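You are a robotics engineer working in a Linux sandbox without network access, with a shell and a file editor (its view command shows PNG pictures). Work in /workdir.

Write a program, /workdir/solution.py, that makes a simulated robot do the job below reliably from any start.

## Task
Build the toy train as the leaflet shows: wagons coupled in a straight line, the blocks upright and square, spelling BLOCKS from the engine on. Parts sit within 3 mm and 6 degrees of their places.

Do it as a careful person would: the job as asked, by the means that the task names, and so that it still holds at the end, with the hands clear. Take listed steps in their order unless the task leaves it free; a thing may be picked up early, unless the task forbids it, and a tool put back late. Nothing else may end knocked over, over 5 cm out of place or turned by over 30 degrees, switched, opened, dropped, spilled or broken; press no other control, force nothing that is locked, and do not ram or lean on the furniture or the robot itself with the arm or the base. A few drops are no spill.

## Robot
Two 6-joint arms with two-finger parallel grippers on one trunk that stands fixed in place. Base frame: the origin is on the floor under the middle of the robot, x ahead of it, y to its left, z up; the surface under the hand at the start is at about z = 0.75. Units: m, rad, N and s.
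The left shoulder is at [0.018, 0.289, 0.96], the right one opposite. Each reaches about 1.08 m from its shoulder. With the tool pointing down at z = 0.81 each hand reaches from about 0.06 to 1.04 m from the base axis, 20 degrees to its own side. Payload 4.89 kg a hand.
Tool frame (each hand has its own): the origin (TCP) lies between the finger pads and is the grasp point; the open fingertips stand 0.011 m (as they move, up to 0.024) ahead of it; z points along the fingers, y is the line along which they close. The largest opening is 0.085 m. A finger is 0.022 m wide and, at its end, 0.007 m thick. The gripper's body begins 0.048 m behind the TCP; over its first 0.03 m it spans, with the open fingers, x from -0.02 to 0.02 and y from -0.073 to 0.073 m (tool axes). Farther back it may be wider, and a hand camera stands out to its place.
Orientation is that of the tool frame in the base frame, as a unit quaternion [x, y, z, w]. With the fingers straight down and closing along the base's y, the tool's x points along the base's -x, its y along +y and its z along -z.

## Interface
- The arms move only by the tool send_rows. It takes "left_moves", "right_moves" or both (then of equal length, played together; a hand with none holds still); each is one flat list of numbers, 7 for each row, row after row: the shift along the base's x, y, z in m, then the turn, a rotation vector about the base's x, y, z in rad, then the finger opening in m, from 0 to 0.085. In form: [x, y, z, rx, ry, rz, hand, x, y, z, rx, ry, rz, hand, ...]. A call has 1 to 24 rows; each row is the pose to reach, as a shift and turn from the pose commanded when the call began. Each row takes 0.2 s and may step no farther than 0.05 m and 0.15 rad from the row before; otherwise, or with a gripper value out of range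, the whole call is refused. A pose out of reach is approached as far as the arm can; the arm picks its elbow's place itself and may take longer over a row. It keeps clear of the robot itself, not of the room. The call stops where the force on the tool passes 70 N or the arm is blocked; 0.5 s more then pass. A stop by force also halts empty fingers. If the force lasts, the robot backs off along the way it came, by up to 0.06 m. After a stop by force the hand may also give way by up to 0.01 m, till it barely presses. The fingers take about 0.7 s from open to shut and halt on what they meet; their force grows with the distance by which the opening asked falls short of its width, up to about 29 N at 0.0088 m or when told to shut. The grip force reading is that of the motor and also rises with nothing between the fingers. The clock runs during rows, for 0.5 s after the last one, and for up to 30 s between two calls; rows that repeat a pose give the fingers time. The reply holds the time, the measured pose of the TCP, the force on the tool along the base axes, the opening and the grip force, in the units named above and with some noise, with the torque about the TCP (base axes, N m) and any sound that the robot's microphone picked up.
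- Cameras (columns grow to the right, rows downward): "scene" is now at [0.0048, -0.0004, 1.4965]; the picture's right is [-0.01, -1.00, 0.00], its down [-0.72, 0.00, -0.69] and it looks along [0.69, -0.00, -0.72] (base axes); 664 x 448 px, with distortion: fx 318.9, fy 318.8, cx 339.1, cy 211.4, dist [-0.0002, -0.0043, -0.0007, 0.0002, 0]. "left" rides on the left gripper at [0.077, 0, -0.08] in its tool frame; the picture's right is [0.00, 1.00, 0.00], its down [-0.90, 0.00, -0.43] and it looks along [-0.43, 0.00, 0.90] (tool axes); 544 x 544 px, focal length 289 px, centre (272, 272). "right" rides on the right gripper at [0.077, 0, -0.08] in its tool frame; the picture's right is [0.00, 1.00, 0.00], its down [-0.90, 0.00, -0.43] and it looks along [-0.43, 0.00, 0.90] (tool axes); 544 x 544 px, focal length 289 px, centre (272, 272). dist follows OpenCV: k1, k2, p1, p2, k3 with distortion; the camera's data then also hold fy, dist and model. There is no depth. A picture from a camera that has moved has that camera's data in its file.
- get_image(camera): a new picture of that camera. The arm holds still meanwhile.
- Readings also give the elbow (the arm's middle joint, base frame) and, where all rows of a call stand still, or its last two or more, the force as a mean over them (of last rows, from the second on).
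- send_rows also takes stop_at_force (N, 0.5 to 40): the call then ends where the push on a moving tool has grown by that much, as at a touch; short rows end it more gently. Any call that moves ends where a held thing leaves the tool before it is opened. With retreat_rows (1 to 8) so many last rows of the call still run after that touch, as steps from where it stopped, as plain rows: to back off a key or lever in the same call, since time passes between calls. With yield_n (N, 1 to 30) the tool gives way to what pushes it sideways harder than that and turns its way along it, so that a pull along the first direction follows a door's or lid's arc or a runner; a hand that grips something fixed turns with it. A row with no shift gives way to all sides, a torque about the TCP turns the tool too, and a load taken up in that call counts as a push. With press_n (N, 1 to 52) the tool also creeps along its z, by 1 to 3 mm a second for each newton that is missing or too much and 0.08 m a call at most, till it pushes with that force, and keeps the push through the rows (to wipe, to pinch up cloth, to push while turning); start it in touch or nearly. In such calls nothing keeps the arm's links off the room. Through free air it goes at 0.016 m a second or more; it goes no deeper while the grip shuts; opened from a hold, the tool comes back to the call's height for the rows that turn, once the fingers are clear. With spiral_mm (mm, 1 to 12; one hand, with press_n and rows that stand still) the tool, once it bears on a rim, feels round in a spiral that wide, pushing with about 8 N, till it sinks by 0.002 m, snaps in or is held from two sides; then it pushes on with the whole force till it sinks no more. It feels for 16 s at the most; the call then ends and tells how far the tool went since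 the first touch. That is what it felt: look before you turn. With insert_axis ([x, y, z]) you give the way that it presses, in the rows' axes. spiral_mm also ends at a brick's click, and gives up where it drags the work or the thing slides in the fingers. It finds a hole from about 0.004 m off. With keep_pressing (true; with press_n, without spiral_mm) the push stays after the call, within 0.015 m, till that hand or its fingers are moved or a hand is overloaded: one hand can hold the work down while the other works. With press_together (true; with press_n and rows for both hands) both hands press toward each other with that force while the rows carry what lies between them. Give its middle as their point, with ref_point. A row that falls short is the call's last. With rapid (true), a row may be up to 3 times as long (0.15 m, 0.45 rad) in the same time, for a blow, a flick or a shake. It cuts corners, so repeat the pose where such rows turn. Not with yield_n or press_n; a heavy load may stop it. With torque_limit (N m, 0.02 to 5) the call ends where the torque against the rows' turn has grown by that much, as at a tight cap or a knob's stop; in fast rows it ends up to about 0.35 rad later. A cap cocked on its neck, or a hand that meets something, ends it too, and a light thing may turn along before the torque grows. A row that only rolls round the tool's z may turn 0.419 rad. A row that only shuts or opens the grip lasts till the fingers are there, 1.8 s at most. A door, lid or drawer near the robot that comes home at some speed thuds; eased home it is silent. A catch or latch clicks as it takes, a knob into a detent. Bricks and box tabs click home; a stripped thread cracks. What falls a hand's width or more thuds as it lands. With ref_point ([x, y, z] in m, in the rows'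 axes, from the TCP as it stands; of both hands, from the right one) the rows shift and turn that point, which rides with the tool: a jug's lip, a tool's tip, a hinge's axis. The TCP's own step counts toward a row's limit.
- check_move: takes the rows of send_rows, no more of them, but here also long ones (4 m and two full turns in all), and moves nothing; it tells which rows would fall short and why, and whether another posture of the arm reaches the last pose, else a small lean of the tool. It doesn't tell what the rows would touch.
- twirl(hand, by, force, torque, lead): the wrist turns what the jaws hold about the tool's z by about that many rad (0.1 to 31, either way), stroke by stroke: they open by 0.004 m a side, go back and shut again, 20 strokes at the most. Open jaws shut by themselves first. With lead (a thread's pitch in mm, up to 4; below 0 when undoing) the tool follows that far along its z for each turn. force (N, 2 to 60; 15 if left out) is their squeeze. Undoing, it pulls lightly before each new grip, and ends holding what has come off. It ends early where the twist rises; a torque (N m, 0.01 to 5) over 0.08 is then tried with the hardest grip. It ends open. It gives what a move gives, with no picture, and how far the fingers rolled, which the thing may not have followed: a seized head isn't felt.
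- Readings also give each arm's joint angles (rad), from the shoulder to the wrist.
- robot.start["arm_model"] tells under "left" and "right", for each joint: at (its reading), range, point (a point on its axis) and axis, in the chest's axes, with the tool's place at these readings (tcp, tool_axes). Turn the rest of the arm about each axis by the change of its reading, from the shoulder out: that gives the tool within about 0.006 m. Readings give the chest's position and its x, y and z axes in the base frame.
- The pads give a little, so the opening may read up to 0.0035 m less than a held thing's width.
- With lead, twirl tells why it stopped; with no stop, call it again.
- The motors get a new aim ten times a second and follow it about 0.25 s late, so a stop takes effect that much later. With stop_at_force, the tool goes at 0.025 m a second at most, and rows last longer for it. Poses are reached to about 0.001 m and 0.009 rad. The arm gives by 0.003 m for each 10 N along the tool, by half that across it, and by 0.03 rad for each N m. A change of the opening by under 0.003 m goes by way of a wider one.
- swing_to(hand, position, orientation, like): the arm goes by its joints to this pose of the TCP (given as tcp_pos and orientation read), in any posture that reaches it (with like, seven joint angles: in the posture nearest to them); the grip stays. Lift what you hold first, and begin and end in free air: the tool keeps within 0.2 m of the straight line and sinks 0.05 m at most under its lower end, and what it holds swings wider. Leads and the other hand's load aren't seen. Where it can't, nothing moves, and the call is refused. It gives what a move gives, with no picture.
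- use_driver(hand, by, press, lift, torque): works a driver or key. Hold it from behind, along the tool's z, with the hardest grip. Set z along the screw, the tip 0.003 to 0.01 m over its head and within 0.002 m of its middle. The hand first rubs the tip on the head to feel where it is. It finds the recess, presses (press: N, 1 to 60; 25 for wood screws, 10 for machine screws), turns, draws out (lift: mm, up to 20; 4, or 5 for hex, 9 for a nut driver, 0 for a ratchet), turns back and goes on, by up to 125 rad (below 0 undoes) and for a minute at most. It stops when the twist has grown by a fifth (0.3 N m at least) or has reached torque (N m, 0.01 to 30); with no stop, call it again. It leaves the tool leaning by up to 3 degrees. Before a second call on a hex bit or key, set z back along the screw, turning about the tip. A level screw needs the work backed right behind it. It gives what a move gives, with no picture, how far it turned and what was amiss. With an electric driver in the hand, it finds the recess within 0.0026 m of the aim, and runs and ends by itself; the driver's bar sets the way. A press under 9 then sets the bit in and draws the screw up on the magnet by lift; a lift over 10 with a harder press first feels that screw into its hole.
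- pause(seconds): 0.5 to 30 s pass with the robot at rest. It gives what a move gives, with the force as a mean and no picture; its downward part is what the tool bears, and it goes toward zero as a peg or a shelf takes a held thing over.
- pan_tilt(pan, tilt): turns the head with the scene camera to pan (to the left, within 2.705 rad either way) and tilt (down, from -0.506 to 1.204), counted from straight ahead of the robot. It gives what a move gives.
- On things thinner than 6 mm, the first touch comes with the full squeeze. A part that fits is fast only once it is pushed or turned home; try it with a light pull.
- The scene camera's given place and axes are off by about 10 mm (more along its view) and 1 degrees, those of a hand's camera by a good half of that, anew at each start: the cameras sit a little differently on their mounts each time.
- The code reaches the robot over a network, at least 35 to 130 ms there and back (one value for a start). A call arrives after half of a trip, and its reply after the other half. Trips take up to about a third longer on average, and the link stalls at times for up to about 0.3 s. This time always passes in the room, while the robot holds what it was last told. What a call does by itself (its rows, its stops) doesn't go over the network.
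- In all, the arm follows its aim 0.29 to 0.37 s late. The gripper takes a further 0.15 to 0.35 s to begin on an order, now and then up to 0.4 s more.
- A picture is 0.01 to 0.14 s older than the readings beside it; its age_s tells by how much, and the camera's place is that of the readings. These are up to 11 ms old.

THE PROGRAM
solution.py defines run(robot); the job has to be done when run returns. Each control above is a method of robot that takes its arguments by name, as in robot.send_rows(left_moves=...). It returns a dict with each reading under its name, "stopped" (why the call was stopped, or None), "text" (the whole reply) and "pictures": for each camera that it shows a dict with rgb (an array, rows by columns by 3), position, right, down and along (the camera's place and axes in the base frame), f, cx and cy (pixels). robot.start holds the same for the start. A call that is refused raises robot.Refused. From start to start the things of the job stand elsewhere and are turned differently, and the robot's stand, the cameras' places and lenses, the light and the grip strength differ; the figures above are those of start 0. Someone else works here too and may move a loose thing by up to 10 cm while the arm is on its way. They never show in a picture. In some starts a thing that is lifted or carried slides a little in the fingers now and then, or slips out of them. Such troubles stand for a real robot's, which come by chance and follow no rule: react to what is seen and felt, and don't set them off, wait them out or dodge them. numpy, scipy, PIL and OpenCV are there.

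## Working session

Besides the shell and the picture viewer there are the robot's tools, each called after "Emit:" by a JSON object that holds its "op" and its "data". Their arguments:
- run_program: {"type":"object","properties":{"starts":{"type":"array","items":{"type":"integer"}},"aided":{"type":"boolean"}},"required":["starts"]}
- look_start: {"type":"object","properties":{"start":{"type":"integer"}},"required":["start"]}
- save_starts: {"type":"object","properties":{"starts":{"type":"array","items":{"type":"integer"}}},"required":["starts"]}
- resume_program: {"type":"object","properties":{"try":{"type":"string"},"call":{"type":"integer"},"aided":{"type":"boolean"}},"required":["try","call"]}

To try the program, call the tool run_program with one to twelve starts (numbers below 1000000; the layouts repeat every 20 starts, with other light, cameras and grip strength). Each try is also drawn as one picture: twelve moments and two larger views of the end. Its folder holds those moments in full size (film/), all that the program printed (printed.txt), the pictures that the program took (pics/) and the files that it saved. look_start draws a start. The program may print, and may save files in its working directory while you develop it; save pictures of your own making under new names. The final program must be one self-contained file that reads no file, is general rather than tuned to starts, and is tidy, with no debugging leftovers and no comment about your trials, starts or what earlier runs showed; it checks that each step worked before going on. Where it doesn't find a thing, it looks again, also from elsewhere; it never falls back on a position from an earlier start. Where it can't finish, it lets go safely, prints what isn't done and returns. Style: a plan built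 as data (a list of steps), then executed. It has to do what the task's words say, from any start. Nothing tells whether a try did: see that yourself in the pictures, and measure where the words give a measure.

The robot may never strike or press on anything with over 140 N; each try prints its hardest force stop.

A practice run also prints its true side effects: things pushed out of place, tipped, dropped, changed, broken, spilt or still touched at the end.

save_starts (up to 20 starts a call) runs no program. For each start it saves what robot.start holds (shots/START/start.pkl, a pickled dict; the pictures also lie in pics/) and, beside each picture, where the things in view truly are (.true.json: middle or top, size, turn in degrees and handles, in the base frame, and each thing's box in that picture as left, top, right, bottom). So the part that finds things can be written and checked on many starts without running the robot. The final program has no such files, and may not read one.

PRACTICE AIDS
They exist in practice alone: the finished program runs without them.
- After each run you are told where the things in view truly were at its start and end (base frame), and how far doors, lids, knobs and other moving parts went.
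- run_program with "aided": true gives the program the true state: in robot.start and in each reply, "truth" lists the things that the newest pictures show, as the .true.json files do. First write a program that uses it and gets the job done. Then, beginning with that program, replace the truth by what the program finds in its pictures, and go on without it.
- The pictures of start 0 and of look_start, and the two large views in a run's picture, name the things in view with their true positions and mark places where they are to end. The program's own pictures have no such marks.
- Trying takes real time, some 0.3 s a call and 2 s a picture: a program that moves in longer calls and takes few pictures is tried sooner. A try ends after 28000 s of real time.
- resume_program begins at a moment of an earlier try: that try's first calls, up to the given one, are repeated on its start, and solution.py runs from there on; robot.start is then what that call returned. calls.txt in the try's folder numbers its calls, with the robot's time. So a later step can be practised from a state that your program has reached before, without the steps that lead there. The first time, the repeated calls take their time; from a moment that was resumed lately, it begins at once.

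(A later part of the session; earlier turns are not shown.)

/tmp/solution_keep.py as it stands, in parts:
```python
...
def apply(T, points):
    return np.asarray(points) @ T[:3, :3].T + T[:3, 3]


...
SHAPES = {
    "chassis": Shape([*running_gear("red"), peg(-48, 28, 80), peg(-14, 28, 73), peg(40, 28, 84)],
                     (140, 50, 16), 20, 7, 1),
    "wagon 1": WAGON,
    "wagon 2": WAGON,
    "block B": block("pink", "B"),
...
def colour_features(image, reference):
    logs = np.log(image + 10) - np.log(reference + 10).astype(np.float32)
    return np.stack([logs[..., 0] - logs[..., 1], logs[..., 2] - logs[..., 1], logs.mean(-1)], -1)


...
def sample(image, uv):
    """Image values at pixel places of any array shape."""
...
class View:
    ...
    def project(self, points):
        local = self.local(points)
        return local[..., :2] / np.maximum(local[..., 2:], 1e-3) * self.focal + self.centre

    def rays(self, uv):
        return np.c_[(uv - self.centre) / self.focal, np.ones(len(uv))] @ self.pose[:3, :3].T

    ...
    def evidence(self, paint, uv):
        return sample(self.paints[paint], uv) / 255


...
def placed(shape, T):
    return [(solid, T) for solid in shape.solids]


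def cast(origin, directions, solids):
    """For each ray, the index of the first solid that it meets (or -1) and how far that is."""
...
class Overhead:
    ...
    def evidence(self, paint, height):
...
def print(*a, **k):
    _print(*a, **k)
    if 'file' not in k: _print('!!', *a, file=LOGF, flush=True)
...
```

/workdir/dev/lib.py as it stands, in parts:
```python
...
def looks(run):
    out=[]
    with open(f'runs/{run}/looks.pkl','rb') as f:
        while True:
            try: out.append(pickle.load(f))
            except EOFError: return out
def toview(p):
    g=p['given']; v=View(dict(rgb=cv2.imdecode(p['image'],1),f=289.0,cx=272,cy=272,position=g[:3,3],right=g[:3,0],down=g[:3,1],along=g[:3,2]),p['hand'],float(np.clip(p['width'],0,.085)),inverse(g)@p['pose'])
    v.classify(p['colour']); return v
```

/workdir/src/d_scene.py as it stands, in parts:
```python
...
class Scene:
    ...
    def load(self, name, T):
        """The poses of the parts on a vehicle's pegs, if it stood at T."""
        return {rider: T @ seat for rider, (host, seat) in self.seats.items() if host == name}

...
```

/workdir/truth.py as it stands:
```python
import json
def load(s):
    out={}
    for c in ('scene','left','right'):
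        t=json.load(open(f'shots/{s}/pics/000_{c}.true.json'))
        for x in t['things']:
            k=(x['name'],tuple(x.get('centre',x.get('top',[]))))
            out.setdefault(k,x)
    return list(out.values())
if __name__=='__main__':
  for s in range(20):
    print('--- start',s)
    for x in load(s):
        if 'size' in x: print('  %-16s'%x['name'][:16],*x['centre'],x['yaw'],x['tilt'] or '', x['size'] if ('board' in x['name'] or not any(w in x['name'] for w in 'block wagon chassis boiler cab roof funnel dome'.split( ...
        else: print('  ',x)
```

```bash
cd /workdir && cat src/e_planner.py; cat dev/x_log.py dev/x_drop.py dev/lib.py dev/show.py
```

```text
# ---------------------------------------------------------------- choosing grips and places

TRAIN_SPAN = (-0.075, 0.445)        # from the engine's middle to both ends of the train
LANE = 0.06                         # half the width that is kept clear along the train
HOVER = 0.07


@lru_cache(maxsize=None)
def grips(shape):
    """The ways to hold a shape: tool poses in its frame, widths and costs."""
    if shape.symmetry == 0:
        closings = [turn(angle * DEG * UP)[:, 1] for angle in range(0, 360, 30)]
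    else:
        closings = [sign * axis for axis in np.eye(3) for sign in (1, -1)
                    if axis[1] or not shape.is_vehicle]
    by_corners = [unit(np.array(c)) for c in itertools.product((1, -1), (1, -1), [0]) if shape.symmetry == 4]
    body = np.vstack([solid.vertices for solid in shape.solids[:1 + (shape.symmetry == 0)]])
    found = []
    for index, closing in enumerate(closings + by_corners):
        width, by_faces = np.ptp(body @ closing), index < len(closings)
        for angle, short in itertools.product((*range(0, 360, 15), 172.5, 187.5), (0, 3, 6)):
            along = turn(closing * angle * DEG) @ np.eye(3)[0 if closing[2] else 2]
            tool = pose(shape.centre + along * ((shape.reach_in - short) * MM - fingertip(width)),
                        np.c_[np.cross(closing, along), closing, along])
            hand = apply(tool, gripper(round(width / MM) + 9)[1])
            if (by_faces or along[2] < -0.9) and gap_to(hand, placed(shape, np.eye(4))) > 2 * MM:
                found.append((tool, width, 0.1 * short ** 2 + 3 * (width > 0.06) + 20 * (not by_faces)))
    return tuple(np.array(column) for column in zip(*found))


@dataclass
class Stance:
    """What it takes to have the hand round a part at one place."""
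    cost: float
    opening: float
    in_the_way: frozenset
    roll: float


@dataclass
class Transfer:
    """One pick and one put with the same grip."""
    cost: float
    arm: Arm
    hold: np.ndarray            # the tool's pose in the part's frame
    width: float
    pick: Stance
    put: Stance
    target: np.ndarray
    arrives: bool = False       # the target is the goal, not a place on the way


class Planner:
    """Finds grips, free places and clear ways in a scene."""

    def __init__(self, scene, arms):
        self.scene, self.arms = scene, arms
        self.line = None                # the engine's pose in the finished train
        self.fixed = set()              # the parts that are built in

    def gaps(self, arm, tool, opening, name=None, cargo=np.zeros((0, 3))):
        """The room between an arm and everything but the named part; None if out of reach."""
        scene, balls = self.scene, arm.links(tool)
        if balls is None:
            return None
        points = np.vstack([apply(tool, gripper(round(opening / MM))[1]), cargo,
                            balls[:, :3] - np.outer(balls[:, 3], UP)])
        gaps = {"ground": (points[:, 2] - scene.ground(points)).min(),
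                "furniture": min(scene.furniture_gap(points).min(),
                                 (scene.furniture_gap(balls[:, :3]) - balls[:, 3]).min())}
        low = points[points[:, 2] < scene.board[2, 3] + 0.125]
        for other in scene.poses.keys() - {name}:
            near = low[np.square(low - scene.centre(other)).sum(1) < (SHAPES[other].radius + 0.02) ** 2]
            if len(near):
                gaps[other] = gap_to(near, placed(SHAPES[other], scene.poses[other]))
        return gaps

    def stance(self, arm, tool, width, name):
        """The best finger opening for a grip at this pose; None if there is none."""
        if arm.links(shifted(tool, (HOVER + 0.01) * UP)) is None:
            return None
        tips = apply(tool, grid((-0.011, 0.011), (-width / 2, width / 2), [fingertip(width)]))
        if (tips[:, 2] - self.scene.ground(tips)).min() < 1.5 * MM:
            return None
        awkward = 10 * max(0.0, -0.05 - arm.side * tool[1, 3]) + 2 * (abs(arm.roll(tool)) > 2.6)
        options = []
        for cost, margin in ((awkward, 0.018), (awkward + 2, 0.009)):
            opening = min(width + margin, MAX_OPENING)
            gaps = self.gaps(arm, tool, opening, name)
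            if gaps is None:
                return None
            ground, furniture = gaps.pop("ground"), gaps.pop("furniture")
            touched = frozenset(other for other, gap in gaps.items() if gap < 2 * MM)
            if ground < 1.5 * MM or furniture < 0 or touched & self.fixed:
                continue
            tight = [max(0.0, 0.009 - gap) / 0.003 for other, gap in gaps.items()
                     if other not in self.fixed and other not in touched]
            cost += (40 * len(touched) + 100 * (furniture < 4 * MM)
                     + np.square(tight + [max(0.0, 0.024 - furniture) / 0.004]).sum())
            options.append(Stance(cost, opening, touched, arm.roll(tool)))
            if cost < awkward + 2:
                break
        return min(options, key=lambda option: option.cost, default=None)

    def transfer(self, name, start, targets, known):
        """The cheapest transfer of a part from a pose to one of some (cost, pose) targets."""
        holds, widths, costs = grips(SHAPES[name])

        def leaning(T):
            tools = T @ holds
            tilt = np.arccos(np.clip(-tools[:, 2, 2], -1, 1)) / DEG
            return np.where((tilt < 62) & (np.abs(tools[:, 2, 1]) < 0.6), (tilt / 15) ** 2, np.inf)

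        def stance(arm, T, index):
            tool = T @ holds[index]
            key = (arm, (tool.round(4) + 0.0).tobytes())
            if key not in known:
                known[key] = self.stance(arm, tool, widths[index], name)
            return known[key]

        floor = costs + leaning(start)
        bounds = np.array([extra + floor + leaning(T) + 1.5 * np.abs((T @ holds)[:, :3, 1] @ self.line[:3, 0])
                           for extra, T in targets]).ravel()
        best = None
        for k in np.argsort(bounds):
            if bounds[k] >= (best.cost if best else np.inf):
                break
            target, index = targets[k // len(holds)][1], k % len(holds)
            for arm in self.arms:
                pick = stance(arm, start, index)
                put = pick and stance(arm, target, index)
                if put:
                    cost = (bounds[k] + pick.cost + put.cost + 0.4 * abs(put.roll - pick.roll)
                            + 0.15 * abs(pick.roll - arm.roll(arm.aim)) + 1.0 * arm.resting)
                    if best is None or cost < best.cost:
                        best = Transfer(cost, arm, holds[index], widths[index], pick, put, target)
        return best

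    def in_lane(self, points, span=TRAIN_SPAN, line=None):
        local = apply(inverse(self.line if line is None else line), points)
        return ((np.abs(local[..., 1]) < LANE) & (local[..., 0] > span[0] - 0.015)
                & (local[..., 0] < span[1] + 0.015))

    def lane_users(self, span=TRAIN_SPAN, line=None):
        """The loose parts that lie in a stretch of the train's lane."""
        return [name for name, T in self.scene.poses.items() if name not in self.fixed
                and self.in_lane(apply(T, SHAPES[name].skin), span, line).any()]

    def cornered(self):
        """The parts so close to the case that the train might bar the only way to them."""
        scene = self.scene
        return [name for name, T in scene.poses.items()
                if apply(inverse(scene.board) @ T, SHAPES[name].skin)[:, 1].max() > scene.case - 0.03]

    def suits(self, line):
        """Whether a train behind an engine at this pose would stand on the board and within reach."""
        corners = apply(line, grid(TRAIN_SPAN, (-0.036, 0.036), [0]))
        return ((np.abs(apply(inverse(self.scene.board), corners)[:, :2]) < BOARD_HALF).all()
                and np.abs(corners[:, 0] - 0.6).max() < 0.24 and self.scene.furniture_gap(corners).min() > 0.06)

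    def choose_line(self):
        """Lay the train's lane along the board, where both arms reach it and little is in the way."""
        board = self.scene.board
        lines = [board @ level(x, y, 0, -np.pi / 2)
                 for x, y in grid(np.arange(-0.15, 0.06, 0.005), np.arange(0.06, 0.27, 0.02))]

        def effort(line):
            users = set(self.lane_users(line=line)) - {"chassis"}
            return (sum(1 + SHAPES[name].is_vehicle for name in users) + 4 * abs(line[1, 3] - 0.185)
                    + 2 * abs(line[0, 3] - 0.58) + 30 * max(0.0, line[0, 3] - 0.68))
        self.line = min(lines, key=effort)

    def free_places(self, name, near, orientations):
        """For each orientation, the best spot to set a part down outside the lane, with its cost."""
        scene, shape, cell = self.scene, SHAPES[name], 0.005
        low, size = np.array([-0.5, -0.7]), (200, 280)
        cells = apply(scene.board, grid(low[0] + cell * np.arange(size[0]), low[1] + cell * np.arange(size[1]), [0]))
        free = np.uint8(scene.furniture_gap(cells) > 0.07).reshape(size)
        for other in scene.poses.keys() - {name}:
            at = (apply(inverse(scene.board) @ scene.poses[other], SHAPES[other].skin)[:, :2] - low) / cell
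            free[tuple(np.clip(at.round().astype(int), 0, np.array(size) - 1).T)] = 0
        room = cv2.distanceTransform(free, cv2.DIST_L2, 5) * cell
        spots = apply(scene.board, grid(np.arange(-0.32, 0.16, 0.015), np.arange(-0.4, 0.38, 0.015), [0]))
        spots = spots[(spots[:, 0] > 0.36) & (spots[:, 0] < 0.8)]
        places = []
        for R in orientations:
            rest = resting(shape, R)
            outline = cv2.convexHull(np.float32(apply(rest, shape.vertices)[:, :2]))[:, 0]
            outline = np.vstack([apply(rest, shape.skin[::len(shape.skin) // 40 + 1]),
                                 np.c_[outline, np.zeros(len(outline))]])
            points = spots[:, None] + outline
            local = apply(inverse(scene.board), points)[..., :2]
            rim = (np.abs(local) - BOARD_HALF).max(2)
            gap = sample(room, (local - low)[..., ::-1] / cell).min(1)
            cost = (8 * np.linalg.norm(spots - near, axis=1) + 2 * (rim.min(1) > 0)
                    + (np.maximum(0, 0.06 - gap) / 0.015) ** 2)
            cost[(gap < 0.015) | self.in_lane(points).any(1) | ((rim.max(1) > -0.004) & (rim.min(1) < 0.025))] = np.inf
            if np.isfinite(cost.min()):
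                places.append((cost.min(), scene.grounded(shape, shifted(rest, spots[np.argmin(cost)]))))
        return places

    def stages(self, name):
        """Places at which to regrip a part or to leave it for later."""
        scene, shape = self.scene, SHAPES[name]
        now = scene.levelled(shape, scene.poses[name])[:3, :3]
        sides = [(0, np.eye(3))] + [(6, now)] * int(now[2, 2] < 0.9)
        if now[2, 2] < -0.9:
            lying = shape.rests[0] if shape.symmetry == 0 else LYING
            sides += [(3, lying @ turn(k * np.pi / 2 * UP)) for k in range(4)]
        middle = np.array([0.55, 0, scene.board[2, 3]])
        return [(cost + extra + penalty, T)
                for penalty, R in sides for extra, near in ((0, scene.centre(name)), (1, middle))
                for cost, T in self.free_places(name, near, [turn(k * np.pi / 4 * UP) @ R for k in range(8)])]

    def park(self, name):
        return self.transfer(name, self.scene.poses[name], self.stages(name), {})

    def route(self, name, goal):
        """The next transfer on a part's way to a goal, by way of regrips where need be."""
        start, known = self.scene.poses[name], {}
        onward = [(0, T) for T in SHAPES[name].twins(goal)]
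        direct = self.transfer(name, start, onward, known)
        if direct:
            direct.arrives = True
            if direct.cost < 22:
                return direct
        stages = self.stages(name)
        for _ in range(3):
            moves = [(cost, T, self.transfer(name, T, onward, known)) for cost, T in stages]
            onward = [(0.3 * cost + move.cost + 8, T) for cost, T, move in moves if move]
            first = self.transfer(name, start, onward, known)
            if first or direct:
                return min(filter(None, (direct, first)), key=lambda move: move.cost)
        return None

    def leeway(self, arm, T):
        """The gaps round an arm, with what it holds, at a pose; None if out of reach."""
        if not arm.held:
            return self.gaps(arm, T, arm.opening)
        return self.gaps(arm, T, arm.width, arm.held, apply(T @ arm.grip, SHAPES[arm.held].skin))

    def is_clear(self, arm, T, margin):
        gaps = self.leeway(arm, T)
        return gaps is not None and min(gaps.values()) > margin

    def way(self, arm, T):
        """Waypoints that take the tool to T: up, across as low as is clear, and down."""
        def raised(P, height):
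            return shifted(P, max(0.0, height - P[2, 3]) * UP)

        def pulled_in(P, share):
            return shifted(P, share * (np.array([0.45, 0.2 * arm.side, P[2, 3]]) - P[:3, 3]))

        def is_free(points, margin):
            return all(self.is_clear(arm, P, margin)
                       for A, B in zip(points, points[1:]) for P in arm.between(A, B, 0.025))

        lowest = min(arm.aim[2, 3], T[2, 3])
        for height, share in sorted(itertools.product(np.arange(0, 0.3, 0.025), (0, 0.15, 0.5)),
                                    key=lambda item: item[0] + 0.8 * item[1]):
            start, end = raised(arm.aim, lowest + height), raised(T, lowest + height)
            across = [pulled_in(start, share), pulled_in(end, share)]
            if is_free(across, 0.014) and is_free([start, across[0]], 0) and is_free([across[1], end, T], 0):
                points = [arm.aim, start, *across, end, T]
                return [B for A, B in zip(points, points[1:]) if not np.allclose(A, B, atol=1e-5)] or [T]
        raise Setback(f"the {arm.name} arm has no clear way")


import pickle, time, traceback
np.set_printoptions(suppress=True, linewidth=200)
LOGF = open('log.txt', 'w'); PICS = []; SCORES = []
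def log(*a): print(*a, file=LOGF, flush=True)
_judge = judge
def judge(*a):
    r = _judge(*a); SCORES.append(r and round(r, 2)); return r
def wrap(cls, name, before=None, after=None):
    f = getattr(cls, name)
    def g(self, *a, **k):
        c = before(self, *a, **k) if before else None
        r = f(self, *a, **k)
        if after: after(self, r, c, *a, **k)
        return r
    setattr(cls, name, g)
def _send(s, r, c, poses, **o):
    F = np.array(s.reply[s.name + '_contact_force'])
    if r or abs(F).max() > 3: log('   send', s.name, 't=%.0f' % s.reply['time'], 'z %.4f' % s.tool[2, 3], 'F', F, 'w', s.width, (r or '')[:75])
wrap(Arm, 'send', after=_send)
wrap(Arm, 'set_fingers', after=lambda s, r, c, o: log('   fingers %.4f -> %.4f' % (o, s.width), s.reply[s.name + '_contact_force']))
wrap(Scene, 'track', lambda s, n, v: (SCORES.clear(), s.poses[n])[1], lambda s, r, c, n, v: v and log('   track', n, r, SCORES, twist_between(SHAPES[n], c, s.poses[n]).round(1), len(v)))
wrap(Scene, 'find', lambda s, *a: (SCORES.clear(), time.process_time())[1], lambda s, r, c, n, o, t: log('   find', n, t, '%.0fs' % (time.process_time() - c), len(SCORES), max([x or 0 for x in SCORES] + [0]), n in s.poses and (s.centre(n).round(4).tolist(), round(yaw_of(s.poses[n]) / DEG, 1), s.poses[n][2, :3].round(2).tolist())))
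def _grip(s, r, c, arm, view):
    log('   grip', arm.held, SCORES, twist_between(SHAPES[arm.held], c, arm.grip).round(1), 'w', arm.width)
wrap(Builder, 'measure_grip', lambda s, arm, view: (SCORES.clear(), arm.grip)[1], _grip)
def _look(s, v, c, arm):
    PICS.append(dict(image=np.uint8(v.image), given=v.given, pose=v.pose, hand=v.hand, width=arm.width, held=arm.held, grip=arm.grip, poses=dict(s.scene.poses), board=s.scene.board, seats=dict(s.scene.seats), case=s.scene.case, colour=arm.colour, line=s.planner.line, focus=s.focus))
    log('  look %d' % (len(PICS) - 1), arm.name, 't=%.0f' % arm.reply['time'], 'aim-tool', ((arm.aim - arm.tool)[:3, 3] / MM).round(1), 'bias', (arm.bias[:3, 3] / MM).round(1))
    p = PICS[-1]; p['image'] = cv2.imencode('.png', p['image'])[1]
    pickle.dump(p, open('looks.pkl', 'ab')); p['image'] = None
wrap(Builder, 'look', after=_look)
def _pick(s, n, m):
    log('PICK', n, m.arm.name, 'cost %.1f' % m.cost, 'arrives' if m.arrives else 'STAGE %s' % m.target[:3, 3].round(3), 'tilts %.0f %.0f' % (angle_between((s.scene.poses[n] @ m.hold)[:3, 2], -UP) / DEG, angle_between((m.target @ m.hold)[:3, 2], -UP) / DEG), 'at', s.scene.centre(n).round(4))
wrap(Builder, 'grasp', _pick, lambda s, r, c, n, m: log('   grasped off', twist_between(SHAPES[n], inverse(m.hold), inverse(m.arm.tool) @ SHAPES[n].nearest_twin(s.scene.poses[n], m.arm.tool @ r)).round(1)))
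wrap(Builder, 'approach', after=lambda s, r, c, a, T, *f: log('   approach err', ((a.tool - T)[:3, 3] / MM).round(1), (rotvec_of(a.tool[:3, :3] @ T[:3, :3].T) / DEG).round(1)))
wrap(Builder, 'put', lambda s, m, st=None: log(' PUT'))
wrap(Builder, 'release', lambda s, a, o: a.held and log('   release; off', twist_between(SHAPES[a.held], s.scene.poses[a.held], a.tool @ a.grip).round(1)))
wrap(Builder, 'recover', lambda s, **k: log('RECOVER', k))
wrap(Builder, 'inspect', lambda s, st: log('INSPECT'), lambda s, r, c, st: log('   out of line', [(t.part, round(out_of_line(s.scene.poses[t.part], s.goal(t)) / MM, 1)) for t in PLAN[-2:] if t.part in s.scene.poses and 'chassis' in s.scene.poses]))
wrap(Builder, 'straighten', lambda s, st: log('STRAIGHTEN', st.part))
_print = print
def print(*a, **k):
    _print(*a, **k)
    if 'file' not in k: _print('!!', *a, file=LOGF, flush=True)
_run = run
def run(robot):
    t = time.process_time()
    try: _run(robot)
    finally: log('cpu', time.process_time() - t)

# practice only: let carried parts go at random to exercise the recovery
RNG = np.random.default_rng(int(time.time())); DROPS = Counter()
_travel = Builder.travel
def travel(self, arm, T):
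    if not arm.held or DROPS[arm.held] >= 1 + 2 * SHAPES[arm.held].is_vehicle or RNG.random() > 0.35 + 0.55 * SHAPES[arm.held].is_vehicle: return _travel(self, arm, T)
    DROPS[arm.held] += 1
    way = self.planner.way(arm, T)
    poses = [P for A, B in zip((arm.aim, *way), way) for P in (*arm.between(A, B, 0.03), B)]
    k = max(0, len(poses) - int(RNG.integers(1, 9)))
    poses += [poses[-1]] * 3
    lead = max(0, k - 6)
    arm.send(poses[:lead])
    chunk = poses[lead:k + 4]; w = arm.width
    rows = [np.r_[P[:3, 3] - arm.aim[:3, 3], rotvec_of(P[:3, :3] @ arm.aim[:3, :3].T), arm.opening if lead + i < k else w + 0.006] for i, P in enumerate(chunk)]
    arm.reply = self.robot.send_rows(**{arm.name + '_moves': np.ravel(rows).tolist()})
    arm.aim = arm.tool if arm.reply['stopped'] else chunk[-1]
    arm.set_fingers(arm.opening)
    raise Setback('practice drop of ' + arm.held)
Builder.travel = travel
import os,sys,pickle,time,glob
os.chdir('/workdir'); sys.path.insert(0,'/workdir')
for _f in sorted(glob.glob('src/*.py')): exec(compile(open(_f).read(),_f,'exec'))
import truth
PAL={'board':(40,40,90),'table':(90,60,30),'wood':(240,210,150),'white':(255,255,255),'black':(0,0,0),'grey':(128,128,128),'red':(255,0,0),'pink':(255,140,200),'orange':(255,130,0),'yellow':(255,255,0),'green':(0,200,0),'blue':(0,120,255),'purple':(160,0,255)}
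def paintmap(v):
    ks=list(v.paints); a=np.argmax([v.paints[k] for k in ks],0); return np.uint8([PAL[k] for k in ks])[a]
def save(name,ims,cols=4,z=1):
    ims=[np.uint8(i) for i in ims]; h=max(i.shape[0] for i in ims); w=max(i.shape[1] for i in ims)
    ims=[np.pad(i,((0,h-i.shape[0]),(0,w-i.shape[1]),(0,0))) for i in ims]
    while len(ims)%cols: ims.append(ims[0]*0)
    m=np.vstack([np.hstack(ims[i:i+cols]) for i in range(0,len(ims),cols)])
    cv2.imwrite('pics/'+name+'.png',cv2.resize(m[...,::-1],None,fx=z,fy=z,interpolation=cv2.INTER_AREA))
class FakeArm:
    def __init__(s,n): s.name=n; s.mount=np.eye(4)
KEY={'pink':'block B','orange':'block L','yellow':'block O','green':'block C','blue':'block K','purple':'block S'}
def keyof(n):
    if 'peg block' in n: return KEY[n.split()[0]]
    for k in ('chassis','wagon','boiler','cab','roof','funnel','dome'):
        if k in n: return k
def compare(sc,things):
    out=[]
    for x in things:
        k=keyof(x['name']) if 'size' in x else None
        if not k: continue
        ns=[n for n in sc.poses if n.startswith(k)]
        if not ns: out.append(k+' MISSING'); continue
        def mid(n):
            v=SHAPES[n].vertices; return apply(sc.poses[n],(v.min(0)+v.max(0))/2)
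        n=min(ns,key=lambda n:np.linalg.norm(mid(n)-x['centre'])); T=sc.poses[n]; sym=SHAPES[n].symmetry
        d=(mid(n)-x['centre'])/MM; tilt=angle_between(T[:3,2],UP)/DEG
        dy=wrapped(yaw_of(T)/DEG-x['yaw'],360/sym) if sym and tilt<45 else 0
        bad=np.linalg.norm(d)>1.8 or abs(dy)>2 or abs(tilt-x['tilt'])>2
        out.append(('!! ' if bad else '')+'%s %s y%.1f t%.0f/%d'%(n,d.round(1),dy,tilt,x['tilt']))
    return out
def draw(v,items,z=1):
    im=cv2.resize(np.uint8(v.image),None,fx=z,fy=z,interpolation=cv2.INTER_CUBIC)
    for i,(sh,T) in enumerate(items):
        oth=[p for j,(s2,T2) in enumerate(items) if j!=i and s2 is not BOARD for p in placed(s2,T2)]
        P,n,_=contour(v,sh,T,oth)
        for p in v.project(apply(T,P)): cv2.circle(im,tuple(np.round(p*z+(z-1)/2).astype(int)),0 if z<2 else 1,(0,255,0),-1)
    return im
def looks(run):
    out=[]
    with open(f'runs/{run}/looks.pkl','rb') as f:
        while True:
            try: out.append(pickle.load(f))
            except EOFError: return out
def toview(p):
    g=p['given']; v=View(dict(rgb=cv2.imdecode(p['image'],1),f=289.0,cx=272,cy=272,position=g[:3,3],right=g[:3,0],down=g[:3,1],along=g[:3,2]),p['hand'],float(np.clip(p['width'],0,.085)),inverse(g)@p['pose'])
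    v.classify(p['colour']); return v
exec(open('/workdir/dev/lib.py').read())
# show.py run i j k ... [z=1] [crop=u0,v0,u1,v1]
opt=dict(a.split('=') for a in sys.argv[2:] if '=' in a); L=looks(sys.argv[1]); z=int(opt.get('z',1)); c=[int(x)*z for x in opt.get('crop','0,0,544,470').split(',')]
ims=[]
for i in [int(a) for a in sys.argv[2:] if '=' not in a]:
    p=L[i]; v=toview(p); im=draw(v,[(SHAPES[n],T) for n,T in p['poses'].items() if 'raw' not in opt],z)
    if 'paint' in opt: im=cv2.resize(paintmap(v)*v.clear[...,None],None,fx=z,fy=z,interpolation=0)
    im=im[c[1]:c[3],c[0]:c[2]].copy(); cv2.putText(im,str(i),(5,20),0,.7,(255,255,0),2); ims.append(im)
save('m',ims,int(opt.get('cols',min(3,len(ims)))))
```

```bash
cd /workdir && ls runs | tail -20; grep -n "roof" runs/014_start119/log.txt | head -40; echo; n=$(grep -n "PICK roof" runs/014_start119/log.txt | head -1 | cut -d: -f1); sed -n "$n,$((n+45))p" runs/014_start119/log.txt | cut -c1-170
```

```text
010_start23
010_start25
010_start27
011_start106
011_start108
011_start110
011_start111
011_start113
011_start116
012_start116
013_start102
013_start104
013_start112
013_start114
013_start115
013_start136
014_start109
014_start117
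014_start118
014_start119
24:   find roof False 1s 2 0.82 ([0.6044, 0.2805, 0.7668], 9.6, [0.0, -0.0, 1.0])
86:   track roof True [0.71] [-0.1  0.3  0.   0.   0.   0. ] 3
181:PICK roof left cost 0.1 arrives tilts 0 0 at [0.6041 0.2808 0.7668]
183:   track roof True [0.84] [ 0.4 -0.   0.  -0.   0.   0.1] 1
188:!! mount roof: the roof is not seen in the fingers
204:   track roof True [0.75] [ 0.7 -0.7  0.  -0.  -0.  -0. ] 3
207:PICK roof left cost 0.2 arrives tilts 0 0 at [0.6217 0.2949 0.7667]
209:   track roof True [0.84] [ 0.1 -0.3  0.  -0.   0.  -0.1] 1
214:   grip roof [0.33, 0.33, 0.33] [ 0.8  0.2 -0.2  0.2 -0.1 -0. ] w 0.052
217:   grip roof [0.31, 0.31, 0.31] [ 0.   0.  -0.   0.1 -0.1  0. ] w 0.052
221:!! mount roof: the roof is not seen in the fingers
239:   track roof True [0.67, 0.67, 0.66] [ 0.1  0.6  0.   0.   0.  -0.2] 3
242:PICK roof left cost 0.3 arrives tilts 0 0 at [0.6212 0.2962 0.7667]
244:   track roof True [0.83] [ 0.3 -0.1  0.  -0.   0.  -0.1] 1
249:   grip roof [0.33, 0.33, 0.33] [ 0.4  0.1 -0.4 -0.2  0.1 -0. ] w 0.052
252:!! mount roof: the roof is not seen in the fingers
280:   track roof True [0.81] [-0.6 -1.6  0.   0.  -0.  -0.2] 4
296:   track roof True [0.66, 0.66, 0.66] [ 0.   0.   0.   0.   0.  -0.1] 3
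299:PICK roof left cost 0.3 arrives tilts 0 0 at [0.6204 0.294  0.7667]
301:   track roof True [0.83] [ 0.  -0.7  0.  -0.   0.   0.1] 1
306:!! mount roof: the roof is not seen in the fingers
322:   track roof True [0.77] [-0.2  0.4  0.  -0.  -0.   0. ] 3
325:PICK roof left cost 0.2 arrives tilts 0 0 at [0.6209 0.296  0.7667]
327:   track roof True [0.81] [ 0.1 -0.2  0.  -0.   0.   0.1] 1
332:   grip roof [0.34, 0.34, 0.34] [ 0.7  0.1 -0.4 -0.2 -0.1 -0.1] w 0.052
335:   grip roof [0.31, 0.31, 0.31] [-0.   0.   0.   0.1 -0.1 -0. ] w 0.052
339:!! mount roof: the roof is not seen in the fingers
342:!! mount roof: practice drop of roof
357:   find roof True 1s 2 0.79 ([0.6123, 0.2825, 0.7667], 0.5, [0.0, 0.0, 1.0])
358:PICK roof left cost 0.2 arrives tilts 0 0 at [0.6123 0.2825 0.7667]
360:   track roof True [0.84] [ 0.3  0.1  0.  -0.   0.   0. ] 1
365:!! mount roof: the roof is not seen in the fingers
393:   track roof True [0.82] [-0.2  1.   0.   0.  -0.  -0. ] 4
407:   track roof True [0.72] [-0.   0.2  0.   0.  -0.  -0. ] 3
410:PICK roof left cost 0.2 arrives tilts 0 0 at [0.6209 0.2967 0.7667]
412:   track roof True [0.82] [ 0.1 -0.4  0.  -0.   0.  -0. ] 1
417:   grip roof [0.33, 0.34, 0.34] [ 0.3  0.2 -0.4  0.1 -0.1 -0. ] w 0.0521
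420:!! mount roof: the roof is not seen in the fingers
438:   track roof True [0.63, 0.63, 0.65] [-0.   0.7  0.   0.  -0.  -0.1] 3
441:PICK roof left cost 0.3 arrives tilts 0 0 at [0.621  0.2963 0.7667]

PICK roof left cost 0.1 arrives tilts 0 0 at [0.6041 0.2808 0.7668]
  look 46 left t=285 aim-tool [-1.4  0.   1.8] bias [ 0.7 -0.3 -0.9]
   track roof True [0.84] [ 0.4 -0.   0.  -0.   0.   0.1] 1
   approach err [-1.2  0.7  1.2] [ 0.  -0.1  0.1]
   approach err [ 0.1 -0.2  0.6] [ 0.2 -0.1  0.1]
   fingers 0.0380 -> 0.0518 [-0.4, 0.1, -0.2]
   grasped off [ 0.2 -0.2  0.7  0.1  0.   0.1]
!! mount roof: the roof is not seen in the fingers
RECOVER {'thoroughly': False}
   send left t=301 z 0.7828 F [-0.1  0.4  1.4] w 0.0518 stopped in row 14 (left hand): the force on the tool changed by as much as 
   release; off [ 0.4 -0.5 -0.7 -0.1 -0.1  0.1]
   fingers 0.0698 -> 0.0705 [-0.3, 0.8, 0.3]
  look 47 left t=308 aim-tool [ 0.7 -0.8 -0.5] bias [ 0.5  0.5 -0.7]
  look 48 left t=311 aim-tool [-0.1  0.3 -1.4] bias [-0.1  0.8 -0.5]
  look 49 left t=315 aim-tool [ 0.8  0.6 -0.8] bias [ 0.7 -0.5 -0.6]
   track chassis True [0.88] [-0.1 -0.7  0.   0.  -0.  -0.1] 3
   track wagon 1 True [0.8] [-0.1 -0.3 -0.   0.  -0.  -0. ] 2
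   track wagon 2 True [0.79] [-0.2 -0.1 -0.   0.  -0.   0.1] 1
   track block B True [0.89] [-0.2 -0.2  0.   0.   0.  -0. ] 1
   track block L True [0.87] [-0.2 -0.2  0.  -0.  -0.   0.1] 3
   track block S True [0.87] [-0.1 -0.2  0.   0.  -0.   0.1] 1
   track cab True [0.96] [ 0.4 -0.   0.  -0.   0.   0.3] 2
   track boiler True [0.73] [ 0.6 -0.6 -0.  -0.  -0.  -0. ] 3
   track roof True [0.75] [ 0.7 -0.7  0.  -0.  -0.  -0. ] 3
   track funnel True [0.71] [ 0.1 -0.1 -0.  -0.   0.  -0. ] 3
   track dome True [0.81] [-0.   0.1  0.  -0.   0.  -0. ] 3
PICK roof left cost 0.2 arrives tilts 0 0 at [0.6217 0.2949 0.7667]
  look 50 left t=320 aim-tool [-0.   0.3 -0.8] bias [ 0.4 -1.  -0.7]
   track roof True [0.84] [ 0.1 -0.3  0.  -0.   0.  -0.1] 1
   approach err [-0.2  0.2  0.4] [ 0.  -0.1  0.1]
   approach err [-0.5  1.1 -0.2] [ 0.  -0.1  0.1]
   fingers 0.0380 -> 0.0520 [-0.7, 1.0, -0.4]
   grasped off [-1.2  0.5 -0.1  0.1 -0.   0.1]
   grip roof [0.33, 0.33, 0.33] [ 0.8  0.2 -0.2  0.2 -0.1 -0. ] w 0.052
  look 51 left t=328 aim-tool [ 1.  -1.1 -0.9] bias [ 0.5 -0.5 -0.7]
 PUT
   grip roof [0.31, 0.31, 0.31] [ 0.   0.  -0.   0.1 -0.1  0. ] w 0.052
  look 52 left t=332 aim-tool [ 1.6  0.  -1.5] bias [-0.  -0.5 -0.9]
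   track chassis True [0.85] [ 0.3  0.3  0.   0.  -0.   0.2] 1
   approach err [ 0.4 -1.5 -0.9] [ 0.2  0.3 -0.3]
!! mount roof: the roof is not seen in the fingers
RECOVER {'thoroughly': False}
   send left t=344 z 0.7832 F [-0.1 -0.6 -0.5] w 0.052 stopped in row 14 (left hand): the force on the tool changed by as much as 
   release; off [ 0.1  1.7  0.8 -0.1  0.1 -0.3]
   fingers 0.0700 -> 0.0706 [1.1, 0.4, -0.1]
  look 53 left t=351 aim-tool [ 0.8 -0.1  0.6] bias [ 0.4  0.7 -0.6]
```

```bash
cd /workdir && export OMP_NUM_THREADS=1 OPENBLAS_NUM_THREADS=1 && python3 dev/show.py 014_start119 50 51 52 && cp pics/m.png pics/m1.png && python3 dev/show.py 014_start119 50 51 52 paint=1 && cp pics/m.png pics/m2.png && python3 -c "
import cv2,numpy as np
cv2.imwrite('pics/m.png',np.vstack([cv2.imread('pics/m1.png'),cv2.imread('pics/m2.png')]))"
```

```text
(no output)
```

View /workdir/pics/m.png

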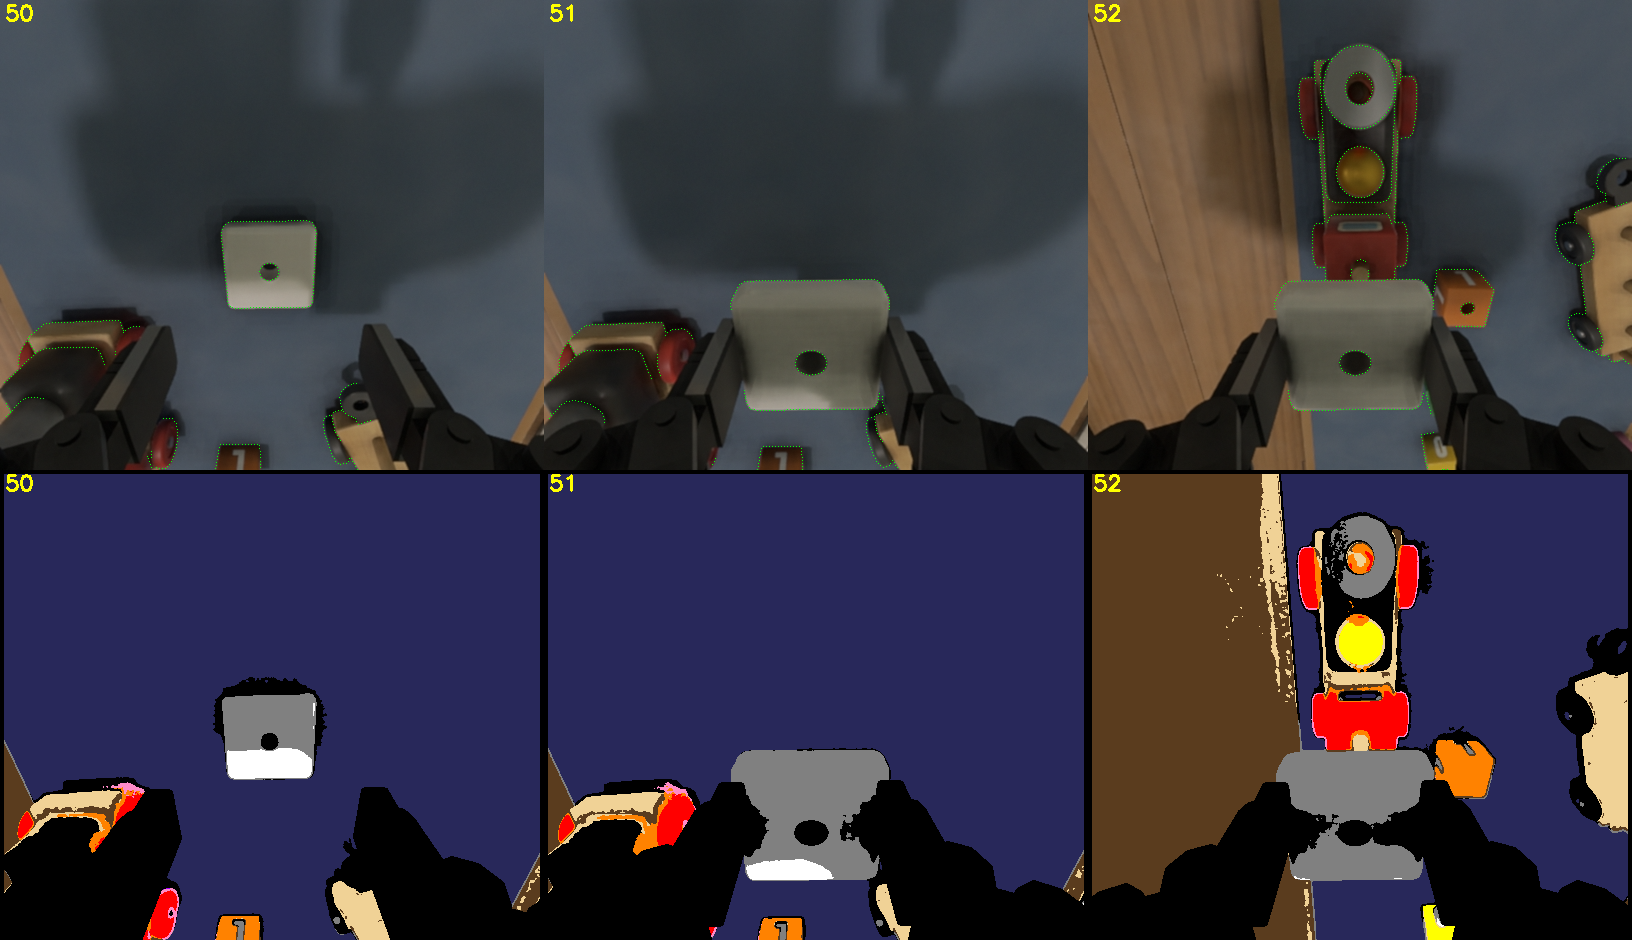

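```bash
cd /workdir && export OMP_NUM_THREADS=1 OPENBLAS_NUM_THREADS=1 && cat > dev/t16.py <<'EOF'
exec(open('/workdir/dev/lib.py').read())
# per run: light and paint evidence of each part, held and loose
import collections
runs=sys.argv[1:]
out={}
for run in runs:
    L=looks(run); rows=[]
    for i,p in enumerate(L):
        if i<12 and i%2: continue
        v=toview(p)
        feat=colour_features(cv2.GaussianBlur(v.image,(0,0),.7),p['colour'])
        poses=p['poses'] if i>=12 else L[12]['poses']
        for n,T in poses.items():
            sh=SHAPES[n]
            if np.linalg.norm(apply(T,sh.centre)-v.eye)>0.5: continue
            uv=v.project(apply(T,sh.skin)); uv=uv[sample(v.clear,uv)>0]
            if len(uv)<0.5*len(sh.skin): continue
            oth=[q for m,P in poses.items() if m!=n for q in placed(SHAPES[m],P)]
            first,_=cast(v.eye,v.rays(uv),placed(sh,T)+oth)
            uv=uv[first==0]
            if len(uv)<15: continue
            f=sample(feat,uv)
            rows.append((i,n,n==p['held'],float(v.evidence(sh.solids[0].paint,uv).mean()),np.percentile(f[:,2],(10,50,90)),np.median(f[:,:2],0),p['hand']))
    pickle.dump(rows,open(f'/tmp/paint_{run}.pkl','wb'))
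EOF
R=$(ls runs | grep -E '^01[0134]_' | while read r; do [ -f runs/$r/looks.pkl ] && echo $r; done); echo $R; echo $R | tr ' ' '\n' | timeout 560 xargs -P2 -n1 python3 dev/t16.py; ls /tmp/paint_* | wc -l
```

```text
010_start21 010_start23 010_start25 010_start27 011_start106 011_start108 011_start110 011_start111 011_start113 011_start116 013_start102 013_start104 013_start112 013_start114 013_start115 013_start136 014_start109 014_start117 014_start118 014_start119
20
```

```bash
cd /workdir && cat > dev/t17.py <<'EOF'
import pickle,glob,numpy as np,collections
np.set_printoptions(suppress=True,linewidth=200,precision=2)
A=collections.defaultdict(list)
for f in sorted(glob.glob('/tmp/paint_*.pkl')):
    for r in pickle.load(open(f,'rb')): A[r[1],r[2]].append((f[11:-4],)+r)
for k in sorted(A):
    R=A[k]; e=np.array([r[4] for r in R]); l=np.array([r[5][1] for r in R])
    byrun=collections.defaultdict(list)
    for r in R: byrun[r[0][9:]+r[7][0]].append(r[4])
    worst=sorted((round(float(np.median(v)),2),n) for n,v in byrun.items())[:3]
    print('%-8s %-5s n%4d'%(*k,len(R)),'ev',np.percentile(e,(1,5,25,50)),'light',np.percentile(l,(1,5,50,95,99)),worst)
EOF
python3 dev/t17.py
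```

```text
block B  False n 707 ev [0.53 0.7  0.79 0.85] light [-0.15  0.02  0.27  0.44  0.48] [(0.71, '117l'), (0.73, '112r'), (0.74, '106l')]
block B  True  n  88 ev [0.68 0.7  0.81 0.83] light [-0.31 -0.26 -0.13  0.12  0.48] [(0.69, '113r'), (0.76, '110r'), (0.76, '117r')]
block C  False n 985 ev [0.6  0.73 0.82 0.86] light [-0.6  -0.48 -0.14  0.06  0.1 ] [(0.79, '102l'), (0.79, '112l'), (0.79, '136l')]
block C  True  n  71 ev [0.78 0.83 0.9  0.9 ] light [-0.78 -0.75 -0.59 -0.44  0.03] [(0.83, '112r'), (0.86, '117r'), (0.89, '111l')]
block K  False n 570 ev [0.53 0.67 0.76 0.8 ] light [-0.4  -0.26 -0.06  0.14  0.18] [(0.49, '104l'), (0.59, '109l'), (0.66, '115l')]
block K  True  n  78 ev [0.64 0.68 0.86 0.87] light [-0.61 -0.61 -0.43 -0.27 -0.18] [(0.68, '23r'), (0.85, '113r'), (0.86, '104r')]
block L  False n 801 ev [0.4  0.7  0.85 0.88] light [-0.51 -0.3   0.01  0.2   0.26] [(0.47, '102l'), (0.55, '25r'), (0.68, '25l')]
block L  True  n  74 ev [0.71 0.91 0.93 0.93] light [-0.6  -0.57 -0.39 -0.25 -0.13] [(0.92, '104r'), (0.92, '108r'), (0.92, '110r')]
block O  False n 670 ev [0.53 0.69 0.8  0.85] light [-0.34 -0.21  0.09  0.29  0.35] [(0.76, '23l'), (0.77, '119l'), (0.79, '117r')]
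block O  True  n  76 ev [0.74 0.88 0.89 0.9 ] light [-0.48 -0.4  -0.3  -0.16  0.03] [(0.89, '104r'), (0.89, '110r'), (0.89, '114r')]
block S  False n 570 ev [0.62 0.71 0.81 0.86] light [-0.44 -0.27 -0.06  0.17  0.24] [(0.72, '115l'), (0.73, '117l'), (0.75, '109r')]
block S  True  n  76 ev [0.87 0.88 0.89 0.89] light [-0.57 -0.48 -0.39 -0.3  -0.22] [(0.88, '25r'), (0.89, '102r'), (0.89, '106r')]
boiler   False n 989 ev [0.59 0.7  0.81 0.87] light [-0.95 -0.86 -0.64 -0.33 -0.19] [(0.68, '102r'), (0.68, '113r'), (0.7, '106r')]
boiler   True  n  91 ev [0.89 0.93 0.95 0.97] light [-0.89 -0.87 -0.78 -0.53 -0.42] [(0.9, '25l'), (0.94, '117l'), (0.94, '21l')]
cab      False n1063 ev [0.06 0.53 0.83 0.91] light [-0.91 -0.74 -0.34  0.07  0.19] [(0.73, '114r'), (0.78, '115l'), (0.81, '110r')]
cab      True  n  75 ev [0.91 0.94 0.97 0.98] light [-0.8  -0.73 -0.59 -0.35 -0.23] [(0.93, '106l'), (0.96, '109l'), (0.96, '117l')]
chassis  False n1163 ev [0.02 0.21 0.37 0.49] light [-0.6  -0.48 -0.16  0.29  0.35] [(0.15, '108r'), (0.27, '106r'), (0.28, '102r')]
chassis  True  n  43 ev [0.79 0.81 0.85 0.87] light [-0.29 -0.24 -0.05  0.04  0.08] [(0.78, '109l'), (0.82, '106l'), (0.82, '108l')]
dome     False n 794 ev [0.16 0.64 0.82 0.89] light [-0.65 -0.5  -0.28 -0.07  0.02] [(0.59, '108r'), (0.73, '108l'), (0.73, '25r')]
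dome     True  n 120 ev [0.75 0.81 0.92 0.97] light [-0.95 -0.89 -0.65 -0.52 -0.23] [(0.82, '119l'), (0.89, '110l'), (0.9, '116l')]
funnel   False n 605 ev [0.5  0.78 0.95 0.99] light [-0.69 -0.6  -0.36 -0.    0.2 ] [(0.85, '119r'), (0.92, '106l'), (0.92, '108r')]
funnel   True  n  82 ev [0.63 0.8  0.97 0.99] light [-0.67 -0.53 -0.26 -0.08  0.07] [(0.63, '27l'), (0.8, '21l'), (0.93, '119l')]
roof     False n 907 ev [0.71 0.79 0.88 0.92] light [0.21 0.37 0.62 0.72 0.77] [(0.83, '108l'), (0.87, '25l'), (0.88, '102l')]
roof     True  n  89 ev [0.21 0.22 0.47 0.63] light [-0.02 -0.02  0.23  0.4   0.46] [(0.22, '119l'), (0.35, '106l'), (0.42, '110l')]
wagon 1  False n1102 ev [0.23 0.33 0.52 0.79] light [-0.57 -0.4  -0.    0.33  0.36] [(0.32, '108l'), (0.34, '136l'), (0.35, '110l')]
wagon 1  True  n  62 ev [0.82 0.85 0.86 0.89] light [-0.3  -0.26 -0.1   0.05  0.1 ] [(0.84, '109l'), (0.85, '104l'), (0.85, '110r')]
wagon 2  False n 900 ev [0.34 0.45 0.73 0.88] light [-0.38 -0.32  0.07  0.35  0.39] [(0.71, '102l'), (0.77, '116r'), (0.77, '27r')]
wagon 2  True  n  81 ev [0.83 0.84 0.86 0.88] light [-0.24 -0.2  -0.05  0.06  0.09] [(0.85, '117r'), (0.85, '136l'), (0.86, '106r')]
```

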